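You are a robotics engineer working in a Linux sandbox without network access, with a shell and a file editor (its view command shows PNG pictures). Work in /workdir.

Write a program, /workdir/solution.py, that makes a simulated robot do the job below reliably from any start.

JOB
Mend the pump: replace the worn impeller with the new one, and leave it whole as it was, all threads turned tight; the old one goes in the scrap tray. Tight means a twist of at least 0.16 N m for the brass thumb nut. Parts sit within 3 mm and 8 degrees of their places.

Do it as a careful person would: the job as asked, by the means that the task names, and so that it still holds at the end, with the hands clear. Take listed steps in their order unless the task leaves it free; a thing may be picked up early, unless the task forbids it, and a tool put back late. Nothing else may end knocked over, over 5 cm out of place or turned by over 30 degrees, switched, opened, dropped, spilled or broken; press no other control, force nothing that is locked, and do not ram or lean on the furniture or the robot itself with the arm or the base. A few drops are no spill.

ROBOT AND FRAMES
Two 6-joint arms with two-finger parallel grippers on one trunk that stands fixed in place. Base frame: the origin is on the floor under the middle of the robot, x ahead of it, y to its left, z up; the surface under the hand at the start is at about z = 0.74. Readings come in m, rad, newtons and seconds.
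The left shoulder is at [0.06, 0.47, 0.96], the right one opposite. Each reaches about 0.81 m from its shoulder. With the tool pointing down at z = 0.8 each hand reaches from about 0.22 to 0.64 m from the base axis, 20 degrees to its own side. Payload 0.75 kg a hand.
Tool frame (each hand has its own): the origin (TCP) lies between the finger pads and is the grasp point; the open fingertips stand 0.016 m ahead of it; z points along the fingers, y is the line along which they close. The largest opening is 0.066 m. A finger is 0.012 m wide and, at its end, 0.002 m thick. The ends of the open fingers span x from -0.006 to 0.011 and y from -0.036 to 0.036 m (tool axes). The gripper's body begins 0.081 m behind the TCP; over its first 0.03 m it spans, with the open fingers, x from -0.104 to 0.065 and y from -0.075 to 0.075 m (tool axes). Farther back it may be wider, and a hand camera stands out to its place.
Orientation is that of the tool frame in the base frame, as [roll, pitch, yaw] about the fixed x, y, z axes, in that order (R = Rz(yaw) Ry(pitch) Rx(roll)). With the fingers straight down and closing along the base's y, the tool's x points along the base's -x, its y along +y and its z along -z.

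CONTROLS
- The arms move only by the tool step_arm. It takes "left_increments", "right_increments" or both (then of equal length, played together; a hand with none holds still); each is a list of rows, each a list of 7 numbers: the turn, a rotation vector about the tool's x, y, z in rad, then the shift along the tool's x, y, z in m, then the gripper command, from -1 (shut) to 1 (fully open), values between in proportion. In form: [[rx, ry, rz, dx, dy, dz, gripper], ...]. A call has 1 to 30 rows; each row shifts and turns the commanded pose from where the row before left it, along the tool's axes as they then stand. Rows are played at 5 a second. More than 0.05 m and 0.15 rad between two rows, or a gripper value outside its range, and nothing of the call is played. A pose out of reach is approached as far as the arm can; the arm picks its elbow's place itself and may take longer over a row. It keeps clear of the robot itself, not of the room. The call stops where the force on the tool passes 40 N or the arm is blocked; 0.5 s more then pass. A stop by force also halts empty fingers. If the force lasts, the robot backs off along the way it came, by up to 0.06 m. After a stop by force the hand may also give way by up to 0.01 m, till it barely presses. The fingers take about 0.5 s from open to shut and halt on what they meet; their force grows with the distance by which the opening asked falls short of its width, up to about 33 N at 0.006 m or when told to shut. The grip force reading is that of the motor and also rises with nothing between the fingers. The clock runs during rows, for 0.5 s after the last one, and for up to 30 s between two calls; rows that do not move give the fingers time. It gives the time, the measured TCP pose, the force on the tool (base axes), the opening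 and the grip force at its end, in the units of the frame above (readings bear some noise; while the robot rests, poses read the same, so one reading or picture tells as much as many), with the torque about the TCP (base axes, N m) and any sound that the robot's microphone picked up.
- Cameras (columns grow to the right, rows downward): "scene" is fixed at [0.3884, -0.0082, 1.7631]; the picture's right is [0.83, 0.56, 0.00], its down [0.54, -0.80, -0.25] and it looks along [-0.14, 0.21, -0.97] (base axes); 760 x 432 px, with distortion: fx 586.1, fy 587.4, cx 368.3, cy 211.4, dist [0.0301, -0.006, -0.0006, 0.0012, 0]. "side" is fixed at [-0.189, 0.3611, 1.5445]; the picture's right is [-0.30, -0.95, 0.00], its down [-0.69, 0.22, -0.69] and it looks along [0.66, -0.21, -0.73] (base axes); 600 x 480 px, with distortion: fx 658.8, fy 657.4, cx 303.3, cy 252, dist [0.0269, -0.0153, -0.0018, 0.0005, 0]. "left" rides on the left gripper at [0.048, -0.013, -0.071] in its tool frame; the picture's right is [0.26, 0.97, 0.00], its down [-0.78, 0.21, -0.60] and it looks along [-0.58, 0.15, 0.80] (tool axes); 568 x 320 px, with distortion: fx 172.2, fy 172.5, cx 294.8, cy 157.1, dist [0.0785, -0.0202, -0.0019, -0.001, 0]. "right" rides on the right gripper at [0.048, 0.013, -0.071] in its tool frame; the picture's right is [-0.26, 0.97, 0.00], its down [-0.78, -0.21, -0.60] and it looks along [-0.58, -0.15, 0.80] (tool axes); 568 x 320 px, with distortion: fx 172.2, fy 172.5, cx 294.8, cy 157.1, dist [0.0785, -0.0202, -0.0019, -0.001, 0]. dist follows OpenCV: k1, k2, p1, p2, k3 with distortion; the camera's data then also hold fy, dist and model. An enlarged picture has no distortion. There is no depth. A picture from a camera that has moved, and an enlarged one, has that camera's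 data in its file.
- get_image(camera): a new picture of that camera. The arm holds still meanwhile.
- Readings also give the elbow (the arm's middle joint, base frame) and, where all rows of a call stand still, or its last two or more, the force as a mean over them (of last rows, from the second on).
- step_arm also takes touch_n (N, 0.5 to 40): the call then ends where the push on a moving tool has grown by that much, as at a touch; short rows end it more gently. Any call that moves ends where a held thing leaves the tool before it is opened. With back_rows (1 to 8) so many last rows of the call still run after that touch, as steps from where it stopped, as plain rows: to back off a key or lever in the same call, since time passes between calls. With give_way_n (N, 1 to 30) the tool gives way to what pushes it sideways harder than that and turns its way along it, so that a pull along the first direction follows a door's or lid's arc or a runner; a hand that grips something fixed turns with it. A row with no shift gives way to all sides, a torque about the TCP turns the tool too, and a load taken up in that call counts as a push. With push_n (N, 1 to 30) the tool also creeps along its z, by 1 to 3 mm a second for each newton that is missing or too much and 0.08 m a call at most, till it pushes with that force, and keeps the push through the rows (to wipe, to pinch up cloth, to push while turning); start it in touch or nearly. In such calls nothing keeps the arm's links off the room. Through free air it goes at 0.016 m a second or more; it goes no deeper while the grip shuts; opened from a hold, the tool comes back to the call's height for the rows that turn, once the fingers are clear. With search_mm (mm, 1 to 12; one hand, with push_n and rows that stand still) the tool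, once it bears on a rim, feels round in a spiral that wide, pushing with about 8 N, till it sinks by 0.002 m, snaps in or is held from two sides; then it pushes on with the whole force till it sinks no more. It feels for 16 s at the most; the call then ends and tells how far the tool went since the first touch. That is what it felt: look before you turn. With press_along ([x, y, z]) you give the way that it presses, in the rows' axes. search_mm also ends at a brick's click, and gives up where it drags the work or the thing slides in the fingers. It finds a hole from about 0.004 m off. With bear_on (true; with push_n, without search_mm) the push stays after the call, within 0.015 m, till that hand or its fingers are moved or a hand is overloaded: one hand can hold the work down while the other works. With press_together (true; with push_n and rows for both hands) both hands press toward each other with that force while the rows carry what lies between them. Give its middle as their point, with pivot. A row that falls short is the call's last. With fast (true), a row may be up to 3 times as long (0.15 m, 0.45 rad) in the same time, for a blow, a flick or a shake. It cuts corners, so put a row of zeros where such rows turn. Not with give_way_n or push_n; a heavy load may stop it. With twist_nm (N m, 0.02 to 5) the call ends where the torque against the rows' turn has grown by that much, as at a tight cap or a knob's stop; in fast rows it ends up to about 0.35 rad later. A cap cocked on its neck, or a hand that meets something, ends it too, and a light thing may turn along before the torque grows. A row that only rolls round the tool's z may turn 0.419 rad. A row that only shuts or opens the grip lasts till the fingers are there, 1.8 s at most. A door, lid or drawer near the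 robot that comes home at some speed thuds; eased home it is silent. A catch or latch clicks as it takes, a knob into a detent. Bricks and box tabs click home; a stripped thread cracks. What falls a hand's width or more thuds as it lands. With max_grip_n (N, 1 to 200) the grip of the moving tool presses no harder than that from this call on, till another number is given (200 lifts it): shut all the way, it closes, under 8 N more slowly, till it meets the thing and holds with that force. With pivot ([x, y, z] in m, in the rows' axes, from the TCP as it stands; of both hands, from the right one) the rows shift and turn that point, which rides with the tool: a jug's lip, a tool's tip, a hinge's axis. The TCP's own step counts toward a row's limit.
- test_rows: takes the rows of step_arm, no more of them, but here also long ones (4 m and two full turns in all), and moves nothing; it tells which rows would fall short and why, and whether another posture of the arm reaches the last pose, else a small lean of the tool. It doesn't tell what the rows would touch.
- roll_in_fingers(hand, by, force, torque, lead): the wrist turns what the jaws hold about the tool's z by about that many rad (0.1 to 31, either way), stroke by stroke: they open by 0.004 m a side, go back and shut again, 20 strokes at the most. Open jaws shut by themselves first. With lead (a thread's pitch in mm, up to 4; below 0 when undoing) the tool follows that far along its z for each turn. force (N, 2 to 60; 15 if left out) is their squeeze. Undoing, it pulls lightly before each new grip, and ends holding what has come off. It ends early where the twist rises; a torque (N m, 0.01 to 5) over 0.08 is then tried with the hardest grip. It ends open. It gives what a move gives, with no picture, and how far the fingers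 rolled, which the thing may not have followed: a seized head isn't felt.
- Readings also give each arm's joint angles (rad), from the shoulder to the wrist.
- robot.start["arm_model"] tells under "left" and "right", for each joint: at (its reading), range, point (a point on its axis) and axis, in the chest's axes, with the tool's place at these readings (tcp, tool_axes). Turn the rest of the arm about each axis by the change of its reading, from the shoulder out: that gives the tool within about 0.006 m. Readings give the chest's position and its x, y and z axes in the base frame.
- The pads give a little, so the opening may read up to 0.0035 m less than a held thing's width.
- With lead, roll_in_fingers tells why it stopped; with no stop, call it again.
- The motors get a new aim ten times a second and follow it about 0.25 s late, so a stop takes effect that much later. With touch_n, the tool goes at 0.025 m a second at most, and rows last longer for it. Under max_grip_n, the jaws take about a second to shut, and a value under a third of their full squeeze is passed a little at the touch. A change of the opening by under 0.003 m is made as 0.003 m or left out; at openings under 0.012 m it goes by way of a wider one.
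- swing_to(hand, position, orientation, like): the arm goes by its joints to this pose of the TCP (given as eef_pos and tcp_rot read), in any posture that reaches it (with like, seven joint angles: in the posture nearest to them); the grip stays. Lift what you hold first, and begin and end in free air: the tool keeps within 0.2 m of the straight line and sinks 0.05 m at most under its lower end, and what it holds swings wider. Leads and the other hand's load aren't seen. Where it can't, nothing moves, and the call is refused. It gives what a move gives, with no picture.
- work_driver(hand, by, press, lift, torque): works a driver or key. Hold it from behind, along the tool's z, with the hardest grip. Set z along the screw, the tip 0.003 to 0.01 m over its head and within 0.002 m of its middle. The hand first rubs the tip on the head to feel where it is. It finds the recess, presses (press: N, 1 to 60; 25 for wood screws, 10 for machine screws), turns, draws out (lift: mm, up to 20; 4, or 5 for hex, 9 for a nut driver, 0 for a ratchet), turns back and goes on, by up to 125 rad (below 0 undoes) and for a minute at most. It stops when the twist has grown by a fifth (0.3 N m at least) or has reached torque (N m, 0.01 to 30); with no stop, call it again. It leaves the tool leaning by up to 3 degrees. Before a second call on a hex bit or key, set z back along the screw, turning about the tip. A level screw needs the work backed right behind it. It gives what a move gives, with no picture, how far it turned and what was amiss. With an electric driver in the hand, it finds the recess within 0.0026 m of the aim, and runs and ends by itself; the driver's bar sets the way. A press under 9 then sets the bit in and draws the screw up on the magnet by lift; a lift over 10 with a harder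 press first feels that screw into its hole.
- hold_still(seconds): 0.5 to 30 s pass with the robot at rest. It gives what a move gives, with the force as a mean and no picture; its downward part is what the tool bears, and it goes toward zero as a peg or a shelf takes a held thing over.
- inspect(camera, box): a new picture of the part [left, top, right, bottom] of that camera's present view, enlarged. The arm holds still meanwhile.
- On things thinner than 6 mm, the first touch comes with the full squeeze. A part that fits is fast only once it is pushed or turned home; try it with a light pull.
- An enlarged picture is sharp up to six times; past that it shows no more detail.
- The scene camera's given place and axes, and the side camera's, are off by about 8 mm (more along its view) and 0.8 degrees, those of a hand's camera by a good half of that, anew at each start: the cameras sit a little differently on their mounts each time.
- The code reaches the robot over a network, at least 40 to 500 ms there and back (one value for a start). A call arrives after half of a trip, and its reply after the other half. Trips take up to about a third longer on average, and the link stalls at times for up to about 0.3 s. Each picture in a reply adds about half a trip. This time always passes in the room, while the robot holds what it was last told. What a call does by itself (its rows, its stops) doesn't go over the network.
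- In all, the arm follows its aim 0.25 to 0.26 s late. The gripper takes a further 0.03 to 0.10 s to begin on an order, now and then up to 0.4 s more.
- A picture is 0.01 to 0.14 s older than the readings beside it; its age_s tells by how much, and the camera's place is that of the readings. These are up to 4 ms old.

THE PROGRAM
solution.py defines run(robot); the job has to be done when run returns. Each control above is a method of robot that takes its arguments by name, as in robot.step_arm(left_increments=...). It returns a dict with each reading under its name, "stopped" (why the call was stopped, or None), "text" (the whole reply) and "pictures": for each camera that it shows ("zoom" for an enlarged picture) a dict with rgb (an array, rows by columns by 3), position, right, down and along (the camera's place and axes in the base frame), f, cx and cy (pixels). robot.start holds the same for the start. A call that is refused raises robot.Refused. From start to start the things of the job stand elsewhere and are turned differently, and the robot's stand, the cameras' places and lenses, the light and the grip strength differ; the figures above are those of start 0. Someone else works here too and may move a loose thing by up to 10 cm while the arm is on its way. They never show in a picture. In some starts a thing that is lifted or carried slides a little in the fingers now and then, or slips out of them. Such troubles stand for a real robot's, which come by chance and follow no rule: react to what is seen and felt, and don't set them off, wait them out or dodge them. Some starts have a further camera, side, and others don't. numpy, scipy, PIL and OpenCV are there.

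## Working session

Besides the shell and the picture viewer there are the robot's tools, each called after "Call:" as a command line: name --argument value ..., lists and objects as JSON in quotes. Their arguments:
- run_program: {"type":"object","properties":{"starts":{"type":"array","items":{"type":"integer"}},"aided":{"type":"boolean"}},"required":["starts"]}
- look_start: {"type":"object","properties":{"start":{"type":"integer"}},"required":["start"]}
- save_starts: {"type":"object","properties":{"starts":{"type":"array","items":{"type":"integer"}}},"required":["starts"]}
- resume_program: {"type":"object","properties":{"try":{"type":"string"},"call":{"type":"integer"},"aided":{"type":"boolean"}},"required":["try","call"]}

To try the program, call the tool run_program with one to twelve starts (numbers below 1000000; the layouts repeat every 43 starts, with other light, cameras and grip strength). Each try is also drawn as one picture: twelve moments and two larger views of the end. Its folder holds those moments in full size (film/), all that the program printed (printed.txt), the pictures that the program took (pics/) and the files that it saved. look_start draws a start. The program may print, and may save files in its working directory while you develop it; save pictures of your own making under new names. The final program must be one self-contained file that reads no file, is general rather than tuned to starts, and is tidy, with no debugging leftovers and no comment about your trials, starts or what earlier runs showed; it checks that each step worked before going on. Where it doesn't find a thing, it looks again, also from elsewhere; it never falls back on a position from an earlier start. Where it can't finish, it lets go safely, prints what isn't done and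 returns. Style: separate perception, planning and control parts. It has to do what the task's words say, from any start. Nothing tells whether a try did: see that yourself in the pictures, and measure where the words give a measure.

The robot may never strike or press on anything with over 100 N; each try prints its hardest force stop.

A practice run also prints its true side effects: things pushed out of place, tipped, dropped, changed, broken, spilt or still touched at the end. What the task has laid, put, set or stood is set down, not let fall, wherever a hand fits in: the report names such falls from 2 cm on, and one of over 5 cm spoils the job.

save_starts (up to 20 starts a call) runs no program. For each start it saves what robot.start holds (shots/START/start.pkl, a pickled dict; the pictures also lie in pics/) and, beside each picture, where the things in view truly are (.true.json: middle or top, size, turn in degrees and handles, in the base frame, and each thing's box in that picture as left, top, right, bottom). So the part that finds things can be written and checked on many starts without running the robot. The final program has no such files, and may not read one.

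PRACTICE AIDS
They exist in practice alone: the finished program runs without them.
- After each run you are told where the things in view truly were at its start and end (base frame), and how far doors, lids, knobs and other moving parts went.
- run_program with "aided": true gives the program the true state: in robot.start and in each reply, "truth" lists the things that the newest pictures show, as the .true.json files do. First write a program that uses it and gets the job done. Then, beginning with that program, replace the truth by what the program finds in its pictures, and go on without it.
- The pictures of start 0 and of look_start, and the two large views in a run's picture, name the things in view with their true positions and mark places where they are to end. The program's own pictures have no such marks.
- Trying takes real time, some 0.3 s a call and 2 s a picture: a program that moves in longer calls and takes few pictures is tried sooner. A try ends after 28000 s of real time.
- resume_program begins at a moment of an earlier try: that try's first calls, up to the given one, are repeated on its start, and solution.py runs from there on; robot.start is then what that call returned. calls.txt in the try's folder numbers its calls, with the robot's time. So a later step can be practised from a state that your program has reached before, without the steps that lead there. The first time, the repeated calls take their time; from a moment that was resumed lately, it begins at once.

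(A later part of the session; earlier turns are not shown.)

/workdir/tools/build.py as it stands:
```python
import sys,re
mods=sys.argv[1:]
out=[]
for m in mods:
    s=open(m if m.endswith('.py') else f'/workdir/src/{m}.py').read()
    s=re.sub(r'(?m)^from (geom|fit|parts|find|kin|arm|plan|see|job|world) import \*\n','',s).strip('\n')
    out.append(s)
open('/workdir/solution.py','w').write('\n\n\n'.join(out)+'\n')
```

```bash
cd /workdir; L=runs/022_start7/log.txt; n=$(grep -n '> screw_on  nut 1' $L | cut -d: -f1); tail -n +$n $L | grep -v truth | head -48 | sed 's/^ *//' | cut -c1-130;  n=$(grep -n '> unscrew  nut 1' $L | cut -d: -f1); tail -n +$n $L | grep  ' w 2[0-9]' | head -22| sed 's/^ *//' | cut -c1-130
```

```text
> screw_on  nut 1 #745
> reach_nut  nut 1 -1 #745
> stroke  nut 1 #745
< stroke Stroke(2.925 left 0 2.618 8.116) 
. l #746 n2 [422.3 86.9 933.2 y-16 t10.4] s0.521 F [ 1 -2 -6] Tt 0.04 w 32.5 
> travel  left [420.6 89.7 941.3 y105 t0.0] #746
. l #747 n25 [421.5 90.0 942.4 y105 t0.2] s0.552 F [-14  14  -4] Tt -0.04 w 32.5 
> locate  left nut 1 0.006 #747
fit 116 nut sup 0.64 n 138  [422.4 86.3 857.7 y-0 t0.4] moved [-0.5  0.  -0.8 -0.2 -0.3 -0. ]
> come_down  left nut 1 [-0.9 3.4 37.8 y105 t0.0] #748
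. l #749 n4 [421.3 90.1 914.1 y105 t0.3] s0.542 F [ 2 -1  5] Tt 0.01 w 32.5 
. l #750 n2 [422.2 90.5 913.9 y105 t0.2] s0.542 F [ 4 -4  0] Tt -0.01 w 32.5 
. l #751 n6 [421.5 90.5 895.0 y105 t0.2] s0.537 F [ 3 -1  5] Tt -0.05 w 32.5 
. l #752 n3 [421.9 89.6 894.1 y105 t0.2] s0.537 F [-12  12   0] Tt -0.09 w 32.5 
. l #753 n3 [421.8 89.3 894.2 y105 t0.2] s0.537 F [-6  7 -1] Tt -0.07 w 32.5 
. l #754 n3 [420.7 90.2 894.9 y105 t0.4] s0.538 F [-10  13  -1] Tt -0.01 w 32.5 
. l #755 n3 [421.3 89.4 896.8 y105 t0.2] s0.539 F [-11  13  -2] Tt 0.03 w 32.5 
. l #756 n3 [422.1 90.2 896.3 y105 t0.3] s0.539 F [ 1 -1  4] Tt -0.01 w 32.5 
. l #757 n3 [420.6 89.5 894.4 y105 t0.3] s0.538 F [-4  4  3] Tt 0.02 w 32.5 
. l #758 n3 [420.8 91.0 892.4 y105 t0.3] s0.537 F [ 6 -5 -4] Tt -0.00 w 32.5 
. l #759 n3 [420.2 90.4 894.8 y105 t0.3] s0.537 F [-1  2 -7] Tt -0.05 w 32.5 
. l #760 n3 [422.2 88.9 897.8 y105 t0.3] s0.539 F [-2  2 -6] Tt 0.03 w 32.5 
. l #761 n3 [420.6 91.4 892.9 y105 t0.3] s0.536 F [ 15 -16  -1] Tt -0.01 w 32.5 
. l #762 n3 [420.5 90.2 895.5 y105 t0.2] s0.537 F [ 9 -8 -3] Tt -0.07 w 32.5 
. l #763 n3 [421.0 89.8 896.6 y105 t0.3] s0.537 F [ 0  0 -5] Tt 0.05 w 32.5 
. l #764 n3 [423.0 89.5 896.7 y105 t0.7] s0.537 F [-9 10  0] Tt -0.04 w 32.5 
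. l #765 n3 [420.9 89.4 894.4 y105 t0.3] s0.536 F [0 1 2] Tt -0.01 w 32.5 
. l #766 n2 [420.6 89.2 894.5 y105 t0.3] s0.536 F [-2  2 -4] Tt 0.03 w 32.5 
> locate  left nut 1 #766
fit 117 nut sup 0.54 n 146  [422.4 85.7 858.4 y0 t0.3] moved [-0.  -0.6  0.7 -0.  -0.3  0.1]
. l #768 n3 [422.0 88.9 898.2 y105 t0.4] s0.538 F [-6  6 -5] Tt 0.03 w 32.5 
. l #769 n3 [422.0 89.0 898.0 y105 t0.3] s0.538 F [-9 10  0] Tt -0.00 w 32.5 
. l #770 n3 [422.0 89.0 897.1 y105 t0.3] s0.538 F [-3  2  3] Tt -0.04 w 32.5 
. l #771 n2 [422.0 88.6 897.1 y105 t0.4] s0.538 F [ 0 -1  0] Tt -0.01 w 32.5 
< reach_nut Stroke(2.925 left 0 2.618 8.116) 
. l #772 n2 [421.5 88.4 897.1 y105 t0.2] s0.538 F [ 2 -4  0] Tt -0.02 w 22.7 
. l #774 n43 [420.1 87.5 896.1 y150 t0.2] s0.538 F [  9 -10  -3] Tt 0.05 w 22.7 
> swing_open  Stroke(2.925 left 0 2.618 8.116) nut 1 2.618 8.116 #774
. l #775 n2 [420.2 87.6 896.1 y150 t0.2] s0.538 F [-7  6  0] Tt -0.05 w 22.7 
. l #776 n2 [420.1 87.3 896.3 y150 t0.2] s0.538 F [-6  6 -3] Tt -0.01 w 32.6 
. l #778 n43 [421.6 88.0 895.6 y105 t0.3] s0.538 F [ 15 -14  -1] Tt -0.01 w 32.6 
. l #779 n3 [421.4 88.8 896.1 y105 t0.3] s0.538 F [ 13 -14  -2] Tt 0.04 w 32.6 
. l #780 n2 [421.0 89.0 895.9 y105 t0.2] s0.537 F [ 2 -3 -1] Tt 0.01 w 32.6 
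> locate  left nut 1 #780
fit 118 nut sup 0.55 n 146  [422.4 86.0 857.3 y0 t0.6] moved [ 0.   0.3  0.  -0.2 -0.6  0.1]
. l #782 n2 [421.1 89.0 896.0 y105 t0.2] s0.538 F [-1  0 -1] Tt -0.04 w 22.7 
. l #784 n43 [419.4 87.6 895.0 y150 t0.3] s0.537 F [ 14 -15  -1] Tt 0.05 w 22.5 
> swing_open  Stroke(2.925 left 0 2.618 8.116) nut 1 2.618 8.116 #784
. l #87 n2 [420.2 87.4 889.8 y150 t0.1] s0.537 F [-2  1  1] Tt 0.02 w 22.0 
. l #88 n2 [420.2 87.4 889.9 y150 t0.1] s0.537 F [-9  9  1] Tt 0.04 w 22.0 
. l #96 n2 [419.7 86.9 890.0 y165 t0.6] s0.539 F [-4  3  0] Tt 0.02 w 22.3 
. l #97 n2 [419.8 86.9 890.0 y165 t0.5] s0.538 F [-5  3  1] Tt 0.02 w 22.3 
. l #102 n2 [420.2 86.3 890.0 y-180 t0.1] s0.538 F [ 4 -5  1] Tt 0.06 w 23.0 
. l #103 n2 [420.2 86.3 890.0 y-180 t0.1] s0.538 F [ 0 -1 -1] Tt 0.02 w 23.0 
. l #108 n2 [419.5 87.5 890.0 y155 t0.3] s0.536 F [ 4 -5  1] Tt 0.02 w 21.6 
. l #110 n43 [421.3 89.2 890.8 y105 t0.5] s0.537 F [ 11 -11  -4] Tt -0.10 w 21.6 
. l #111 n2 [421.4 89.3 890.7 y105 t0.5] s0.537 F [ 10 -10   2] Tt 0.03 w 21.6 
. l #119 n2 [420.6 87.3 891.6 y150 t0.5] s0.537 F [-5  5  0] Tt -0.02 w 21.4 
. l #121 n43 [421.4 88.0 892.6 y105 t0.5] s0.538 F [ 10 -10  -4] Tt -0.04 w 21.4 
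. l #122 n2 [421.5 88.0 892.6 y105 t0.5] s0.538 F [ 10 -11   4] Tt -0.03 w 21.4 
. l #128 n2 [420.3 87.4 891.2 y150 t0.2] s0.537 F [ 3 -4 -1] Tt -0.04 w 21.6 
. l #130 n43 [421.2 88.4 892.1 y105 t0.4] s0.537 F [ 15 -16  -1] Tt -0.03 w 21.6 
. l #131 n2 [421.2 88.4 892.1 y105 t0.4] s0.536 F [ 6 -4  0] Tt -0.04 w 21.6 
. l #139 n2 [419.9 87.5 894.0 y150 t0.2] s0.538 F [-10  11  -3] Tt -0.03 w 21.6 
. l #141 n43 [421.2 88.9 894.7 y105 t0.2] s0.538 F [ 16 -15  -1] Tt -0.04 w 21.6 
. l #142 n2 [421.2 88.9 894.7 y105 t0.2] s0.538 F [ 5 -4  0] Tt -0.04 w 21.6 
. l #152 n2 [419.6 87.6 893.7 y150 t0.3] s0.537 F [-7  7 -1] Tt 0.02 w 21.6 
. l #154 n43 [421.3 89.0 894.6 y104 t0.5] s0.537 F [ 17 -17  -2] Tt -0.03 w 21.6 
. l #155 n2 [421.3 89.0 894.5 y104 t0.5] s0.537 F [-8  8 -6] Tt 0.02 w 21.6 
. l #162 n2 [419.7 87.6 896.7 y150 t0.1] s0.538 F [-4  4  0] Tt 0.01 w 21.6 
```

```bash
cd /workdir && wc -l src/*.py && cat tools/mk.sh
```

```text
  158 src/arm.py
   78 src/find.py
  261 src/fit.py
  101 src/geom.py
  443 src/job.py
  116 src/kin.py
  165 src/parts.py
  193 src/plan.py
  143 src/see.py
   80 src/world.py
 1738 total
#!/bin/sh
cd /workdir; python tools/build.py geom fit parts find world see kin plan arm job "$@" && python -c "
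import solution"; rm -f log.txt
```

```bash
cd /workdir && cat src/job.py
```

```text
from arm import *

# ---------------------------------------------------------------------------
# Control: the job, step by step
# ---------------------------------------------------------------------------

PITCH = 1.25 * MM
LOOSE_RISE = 6 * MM
FLAT = 45 * DEG
CONTACT_FORCE = 13.0
SEATED_TWIST = 0.15
TIGHT_TWIST = 0.36
HOVER = 45 * MM


class Stuck(Mishap):
    """A part did not come along when it was lifted."""


class Mender:
    def __init__(self, robot):
        self.arms = [Arm(robot, side) for side in ("left", "right")]
        self.cameras = [FixedCamera(robot, name) for name in ("scene", "side") if name in robot.start["pictures"]]
        self.world = self.planner = self.active = None

    # ----- Getting about

    def travel(self, arm, goal, room=20 * MM):
        if self.active not in (None, arm):
            self.stow()
        self.active = arm
        path = self.planner.route(arm, goal, room) or self.planner.route(arm, goal, room / 2)
        if path is None:
            raise Mishap("there is no clear way")
        arm.go(path)

    @staticmethod
    def stowed(arm):
        heading = arm.chain.signs[0] * 25 * DEG
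        return pose_of(arm.chain.shoulder + polar(0.22, heading, 0.1), tool_axes(0, heading))

    def stow(self):
        if self.active is not None:
            self.travel(self.active, self.stowed(self.active))
            self.active = None

    def hover(self, arm, tool):
        self.travel(arm, raised(tool, HOVER))

    # ----- Getting to know the scene and the arms

    def prepare(self):
        for arm in self.arms:
            arm.go(sweep(arm.joints, arm.chain.inverse(self.stowed(arm))))
        self.survey_pump()
        self.planner = Planner(self.world, self.arms)
        self.survey_table()
        self.planner.arms = [arm for arm in self.arms if self.calibrate(arm)]
        if not self.planner.arms:
            raise Impasse("neither hand's camera sees the pump")

    def survey_pump(self):
        """Find the pump, and put right the given places of the fixed cameras by it."""
        anchored = []
        for camera in self.cameras * 2:
            around, reach = (self.world.pump, 0.06) if self.world else (pose_of([0.38, 0, TABLE_LEVEL + FLANGE_HEIGHT]), 0.42)
            seen = None if camera in anchored else find_pump(camera, around, reach)
            if seen is not None:
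                self.world = self.world or World(pose_of([*seen[:2, 3], around[2, 3]], rot_z(yaw_of(seen))))
                camera.correction = self.world.pump @ inverse(seen)
                anchored.append(camera)
        if not anchored:
            raise Impasse("the pump is not to be seen")
        self.cameras = anchored

    def survey_table(self):
        world = self.world
        for thing in (world.leaflet, world.tray, world.new):
            for camera in self.cameras:
                if thing.pose is None:
                    thing.pose = seek(camera, world, thing, world.table[:3, 3], 0.5)
        maps = [map_table(camera.look(), world.table[:3, 3]) for camera in self.cameras]
        world.cells, world.room = maps[0][0], np.max([room for _, room in maps], axis=0)

    def calibrate(self, arm):
        """Find the camera's place on the hand from the fingers, then the arm's errors from views of the pump."""
        pump = self.world.pump
        first = self.planner.outlooks(arm, pump[:3, 3], (0.17, 0.2, 0.24), 1, 45 * MM)
        if not first:
            return False
        self.find_mount(arm)
        self.travel(arm, first[0], 45 * MM)
        if not self.sight_pump(arm, 45 * MM):
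            return False
        outlooks = self.planner.outlooks(arm, pump[:3, 3], (0.12, 0.15, 0.19), 6, 30 * MM)
        for outlook in sorted(outlooks, key=lambda tool: arm.calibration.joints(tool)[5]):
            self.travel(arm, outlook, 30 * MM)
            self.sight_pump(arm, 25 * MM)
        return len(arm.calibration.sightings) > 3

    @staticmethod
    def find_mount(arm):
        views, shapes = [], []
        for opening in mm(20, 44, 66):
            arm.open(opening)
            views.append(arm.look(apply(arm.pose, mm((0, -52, 15), (0, 52, 15), (15, 0, -15), (-10, 0, 20)))))
            views[-1].pose, views[-1].blinds = np.eye(4), []
            shapes.append(finger_shape(arm.opening))
        fit = fit_shape(views, shapes, inverse(arm.read_mount), [4 * MM] * 3 + [0.6 * DEG] * 3, 24)
        if fit.support > GOOD_SUPPORT:
            arm.calibration.set_mount(inverse(fit.pose))

    def sight_pump(self, arm, reach):
        pump = self.world.pump
        view = arm.look(ball(pump[:3, 3] + UP * 0.01, 0.06 + reach))
        fit = fit_near(view, self.world.landmark(), pump, [8 * MM] * 3 + [4 * DEG] * 3, reach)
        if fit and fit.support > 0.55:
            arm.calibration.add_sighting(view.joints, pump, inverse(view.pose) @ fit.pose, fit.information)
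            return True
        return False

    def find(self, thing, around):
        """Look for a thing that isn't where it was believed to be."""
        world, thing.pose = self.world, None
        self.stow()
        for reach in (0.15, 0.6):
            for camera in self.cameras:
                thing.pose = seek(camera, world, thing, around, reach)
                if thing.pose is not None:
                    return
        raise Impasse(f"the {thing.name} is not to be found")

    def locate(self, arm, thing, reach=0.0, turn=0.0):
        """Measure a thing anew with the hand's camera."""
        pose = measure(arm, self.world, thing, thing.pose, reach, turn)
        if pose is None:
            raise Lost(thing)
        thing.pose = pose

    # ----- Picking up and putting down

    def come_down(self, arm, part, grasp):
        """From above a part, bring the open fingers round it."""
        for height, tolerance in ((18 * MM, 1.2 * MM), (0, 0.7 * MM)):
            tool = raised(part.pose @ grasp, height)
            arm.move(tool, 0.02 if height else 0.005)
            if arm.upthrust > CONTACT_FORCE + 5:
                raise Mishap("the fingers met something")
            arm.settle(tool, tolerance, 1.5 * tolerance)
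        self.locate(arm, part)
        if length(twist_between(arm.pose, part.pose @ grasp)[:3]) > 1.5 * MM:
            arm.settle(part.pose @ grasp, 0.7 * MM)

    def pick(self, part, carry):
        """Grip a part and lift it; False if it doesn't stand as the plan took it to."""
        arm, believed = carry.arm, part.pose
        arm.open(part.opening)
        self.hover(arm, part.pose @ carry.grasp)
        self.locate(arm, part, 18 * MM, np.pi)
        turn = wrap(yaw_of(part.pose) - yaw_of(believed), 2 * np.pi / part.ways) * (part.shape is not NUT)
        part.pose = pose_of(part.pose[:3, 3], rot_z(yaw_of(believed) + turn))
        if abs(turn) > 8 * DEG:
            return False
        self.come_down(arm, part, carry.grasp)
        arm.shut()
        if not arm.grips(part):
            raise Lost(part)
        arm.load, arm.hold = part, inverse(arm.pose) @ part.pose
        arm.hold[1, 3] = 0
        self.last_place, part.pose, start = part.pose, None, arm.pose
        stopped = arm.follow(arm.calibration.line(start, raised(start, 12 * MM), 4 * MM), free=False)
        if stopped or not arm.grips(part) or arm.pose[2, 3] < start[2, 3] + 5 * MM:
            arm.relax()
            arm.open(part.opening)
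            part.pose = self.last_place
            raise Stuck(f"the {part.name} did not come along")
        arm.move(raised(start, 35 * MM), 0.008, free=False)
        self.check_hold(arm)
        return True

    def check_hold(self, arm):
        hold = measure_hold(arm, self.world)
        if hold is not None:
            arm.hold = hold

    def lower(self, arm, pose):
        """Lower the held part until something bears it; how far above this pose it then is."""
        tool = pose @ inverse(arm.hold)
        for height in np.arange(arm.pose[2, 3] - tool[2, 3] - 2 * MM, -5 * MM, -2 * MM):
            arm.move(raised(tool, height), free=False)
            if arm.upthrust > CONTACT_FORCE:
                break
        return arm.pose[2, 3] - tool[2, 3]

    def release(self, arm):
        """Let go of the held part where it is, draw back, and see how it stands."""
        part = arm.load
        arm.relax()
        part.pose = upright(arm.pose @ arm.hold)
        arm.open(part.opening)
        arm.move(raised(arm.pose, 35 * MM), 0.008)
        self.locate(arm, part, 6 * MM)

    def set_down(self, arm, pose):
        self.travel(arm, raised(pose, 30 * MM) @ inverse(arm.hold))
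        self.check_hold(arm)
        tool = raised(pose, 7 * MM) @ inverse(arm.hold)
        arm.move(tool, 0.008)
        arm.settle(tool, 2 * MM, 2 * MM)
        if self.lower(arm, pose) > 5 * MM:
            raise Mishap("something is in the way")
        self.release(arm)

    def slide_on(self, arm, pose):
        """Line the held part up over its peg by the hand's camera, and slide it down."""
        world, part = self.world, arm.load
        seat = inverse(world.pump) @ pose
        above = raised(seat, part.peg_top + 2 * MM - seat[2, 3])
        self.travel(arm, raised(world.pump @ above, 22 * MM) @ inverse(arm.hold))
        self.check_hold(arm)
        pump = world.pump
        arm.move(raised(pump @ above, 3 * MM) @ inverse(arm.hold), 0.008)
        for _ in range(3):
            for _ in range(3):
                arm.settle(pump @ above @ inverse(arm.hold), 0.4 * MM, 0.8 * MM)
                self.check_hold(arm)
                seen = measure_pump(arm, world)
                pump = pump if seen is None else seen
                miss = twist_between(pump @ above, arm.pose @ arm.hold)
                if length(miss[:2]) < 0.45 * MM and length(miss[3:]) < 1.2 * DEG:
                    break
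            if self.lower(arm, pump @ seat) < 3 * MM:
                return self.release(arm)
            arm.move(raised(pump @ above, 1 * MM) @ inverse(arm.hold), 0.005, free=False)
        raise Mishap(f"the {part.name} does not slide on")

    def goal_of(self, part):
        """Where a part belongs now, and in how many ways it may stand there."""
        world = self.world
        if part is world.worn:
            return raised(world.tray.pose, 4 * MM), len(YAWS)
        if part is world.new:
            return world.pump @ world.shaft @ part.seat, part.ways
        return raised(world.pump @ part.seat, LOOSE_RISE * (part.shape is NUT)), part.ways

    def deliver(self, arm, carry):
        """Take the held part where the plan says, or else to any spot; True if that was its goal."""
        world, part = self.world, arm.load
        if carry.spot is None:
            goal, ways = self.goal_of(part)
            pose = self.planner.landing(arm, [turned(goal, turn) for turn in YAWS[::len(YAWS) // ways]])
            if pose is not None and part is world.worn:
                self.travel(arm, raised(pose, 75 * MM) @ inverse(arm.hold))
                self.locate(arm, world.tray, 18 * MM, 10 * DEG)
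                self.set_down(arm, pose_of(self.goal_of(part)[0][:3, 3], pose[:3, :3]))
                return True
            if pose is not None:
                self.slide_on(arm, pose)
                return True
        pose = None if carry.spot is None else self.planner.landing(arm, [turned(carry.spot, turn) for turn in YAWS[[0, 1, -1]]])
        pose = self.planner.any_spot(arm) if pose is None else pose
        if pose is None:
            raise Impasse(f"there is no room for the {part.name}")
        self.set_down(arm, pose)
        return False

    def is_home(self, part):
        goal, _ = self.goal_of(part)
        miss = apply(inverse(goal), part.pose[:3, 3])
        if part is self.world.worn:
            return np.all(np.abs(miss) < mm(35, 50, 6))
        return length(miss[:2]) < 2 * MM and abs(miss[2]) < 2.5 * MM

    def bring(self, part, park=False):
        """Bring a part to its goal, by way of the table if need be; or park it on the table."""
        carry = None
        for _ in range(10):
            try:
                if carry is None or carry.arm.load is None:
                    carry = self.planner.carry(part, *self.goal_of(part), park)
                    if carry is None:
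                        raise Impasse(f"the {part.name} is out of reach")
                    if not self.pick(part, carry):
                        continue
                self.deliver(carry.arm, carry)
                if park or self.is_home(part):
                    return
            except Stuck:
                if part.shape is not NUT:
                    continue
                self.unscrew(part, 1.5)
            except Mishap as mishap:
                self.recover(mishap)
        raise Impasse(f"the {part.name} could not be moved")

    def recover(self, mishap):
        """Back away upward, and look for whatever has gone missing."""
        arm, lost = self.active, mishap.thing if isinstance(mishap, Lost) else None
        if arm is not None:
            if arm.load is not None and not arm.grips(arm.load):
                lost = arm.load
                lost.pose = upright(arm.pose @ arm.hold)
            if arm.load is None or lost is arm.load:
                arm.open(max(arm.asked_opening, 35 * MM))
            arm.follow(arm.calibration.line(arm.pose, raised(arm.pose, 25 * MM), 0.008), free=False)
        if lost is not None:
            self.find(lost, lost.pose[:3, 3])

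    # ----- Turning the nuts

    def reach_nut(self, nut, way):
        """Bring the open fingers round a nut, at the start of a stroke that turns it this way."""
        stroke = self.planner.stroke(nut)
        if stroke is None:
            raise Impasse(f"{nut.name} is out of reach")
        nut.pose = pose_of(nut.pose[:3, 3])
        grasp = grasp_of(nut, stroke.lean, stroke.low if way > 0 else stroke.high)
        stroke.arm.open(nut.opening)
        self.hover(stroke.arm, nut.pose @ grasp)
        self.locate(stroke.arm, nut, 6 * MM)
        nut.pose = pose_of(nut.pose[:3, 3])
        self.come_down(stroke.arm, nut, grasp)
        nut.pose = pose_of(nut.pose[:3, 3])
        return stroke

    def swing_open(self, stroke, nut, heading, to):
        """Let go of the nut and swing the open fingers to another heading."""
        arm = stroke.arm
        arm.relax()
        arm.open(nut.opening)
        arm.go(arm.arc(nut.pose @ grasp_of(nut, stroke.lean, heading), nut.pose[:3, 3], to - heading))
        arm.settle(nut.pose @ grasp_of(nut, stroke.lean, to), 0.9 * MM, 1.2 * MM)

    def grip_nut(self, arm, nut):
        arm.shut()
        if not arm.grips(nut):
            raise Mishap(f"the fingers missed {nut.name}")

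    def rise_of(self, nut):
        return (inverse(self.world.pump @ nut.seat) @ nut.pose)[2, 3]

    def unscrew(self, nut, turns=6.6):
        stroke = self.reach_nut(nut, 1)
        arm, heading, widths = stroke.arm, stroke.low, []
        probes = stroke.low + np.arange(3) * FLAT / 3
        for probe in probes:
            if probe != heading:
                self.swing_open(stroke, nut, heading, probe)
            self.grip_nut(arm, nut)
            heading = probe
            widths.append(arm.opening)
        begin = stroke.low + (np.angle(-np.dot(widths, np.exp(8j * (probes - stroke.low)))) / 8 + 0.1) % FLAT - 0.1
        turned_by = looked = 0.0
        while turned_by < turns * 2 * np.pi:
            self.swing_open(stroke, nut, heading, begin)
            if turned_by > looked + 5:
                self.locate(arm, nut)
                nut.pose, looked = pose_of(nut.pose[:3, 3]), turned_by
            self.grip_nut(arm, nut)
            angle = stroke.high - begin
            rise = np.clip(LOOSE_RISE - self.rise_of(nut), 0, PITCH * angle / (2 * np.pi))
            arm.go(arm.arc(arm.pose, nut.pose[:3, 3], angle, rise), free=False)
            nut.pose = raised(nut.pose, rise)
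            heading, begin, turned_by = stroke.high, stroke.low, turned_by + angle
        arm.relax()
        arm.open(nut.opening)

    def screw_on(self, nut):
        stroke = self.reach_nut(nut, -1)
        arm, turned_by, looked = stroke.arm, 0.0, 0.0
        while turned_by < 10 * 2 * np.pi:
            self.grip_nut(arm, nut)
            angle, start = stroke.low - stroke.high, arm.pose
            stopped = arm.follow(arm.arc(start, nut.pose[:3, 3], angle, PITCH * angle / (2 * np.pi)), False, twist_nm=SEATED_TWIST)
            heading = stroke.low
            if stopped:
                heading = stroke.high - (yaw_of(start @ inverse(arm.pose)) + 0.2) % (2 * np.pi) + 0.2
                if self.tighten(stroke, nut, heading):
                    break
            nut.pose = raised(nut.pose, PITCH * (heading - stroke.high) / (2 * np.pi))
            turned_by += stroke.high - heading
            self.swing_open(stroke, nut, heading, stroke.high)
            if turned_by > looked + 5:
                self.locate(arm, nut)
                nut.pose, looked = pose_of(nut.pose[:3, 3]), turned_by
        else:
            raise Impasse(f"{nut.name} does not get tight")
        arm.relax()
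        arm.open(nut.opening)
        arm.move(raised(arm.pose, 35 * MM), 0.008)
        self.locate(arm, nut, 6 * MM)

    def tighten(self, stroke, nut, heading):
        """Go on turning in small steps till the twist is high enough or the nut's corners pry the fingers apart."""
        arm, start, width = stroke.arm, stroke.arm.pose, stroke.arm.opening
        lead = arm.aim - arm.joints
        for step in range(1, 13):
            arm.play([arm.arc(start, nut.pose[:3, 3], -0.05 * step)[-1] + lead] * 3)
            if arm.twist > TIGHT_TWIST * np.cos(stroke.lean) or arm.opening > width + 0.7 * MM:
                return True
        return False

    # ----- The job

    def look_at_shaft(self):
        world = self.world
        views = [(arm, tool) for arm in self.planner.arms for tool in self.planner.outlooks(arm, world.pump[:3, 3], (0.09, 0.13), 2, 25 * MM)]
        for arm, tool in sorted(views, key=lambda view: view[0] is not self.active):
            self.travel(arm, tool)
            shaft = measure_shaft(arm, world)
            if shaft is not None:
                world.shaft = shaft
                return
        raise Impasse("the bare shaft is not to be seen")

    def mend(self):
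        self.prepare()
        world = self.world
        spot = self.planner.carry(world.cover, *self.goal_of(world.cover), park=True)
        self.planner.kept_free = [(world.cover, spot.spot[:3, 3])] if spot else []
        for nut in world.nuts:
            self.unscrew(nut)
            self.bring(nut, park=True)
        self.bring(world.cover, park=True)
        self.planner.kept_free = []
        self.bring(world.worn)
        self.look_at_shaft()
        self.bring(world.new)
        self.bring(world.cover)
        for nut in world.nuts:
            self.bring(nut)
            self.screw_on(nut)
        self.stow()


class Lost(Mishap):
    def __init__(self, thing):
        super().__init__(f"the {thing.name} is not where it was")
        self.thing = thing


def run(robot):
    Mender(robot).mend()
```

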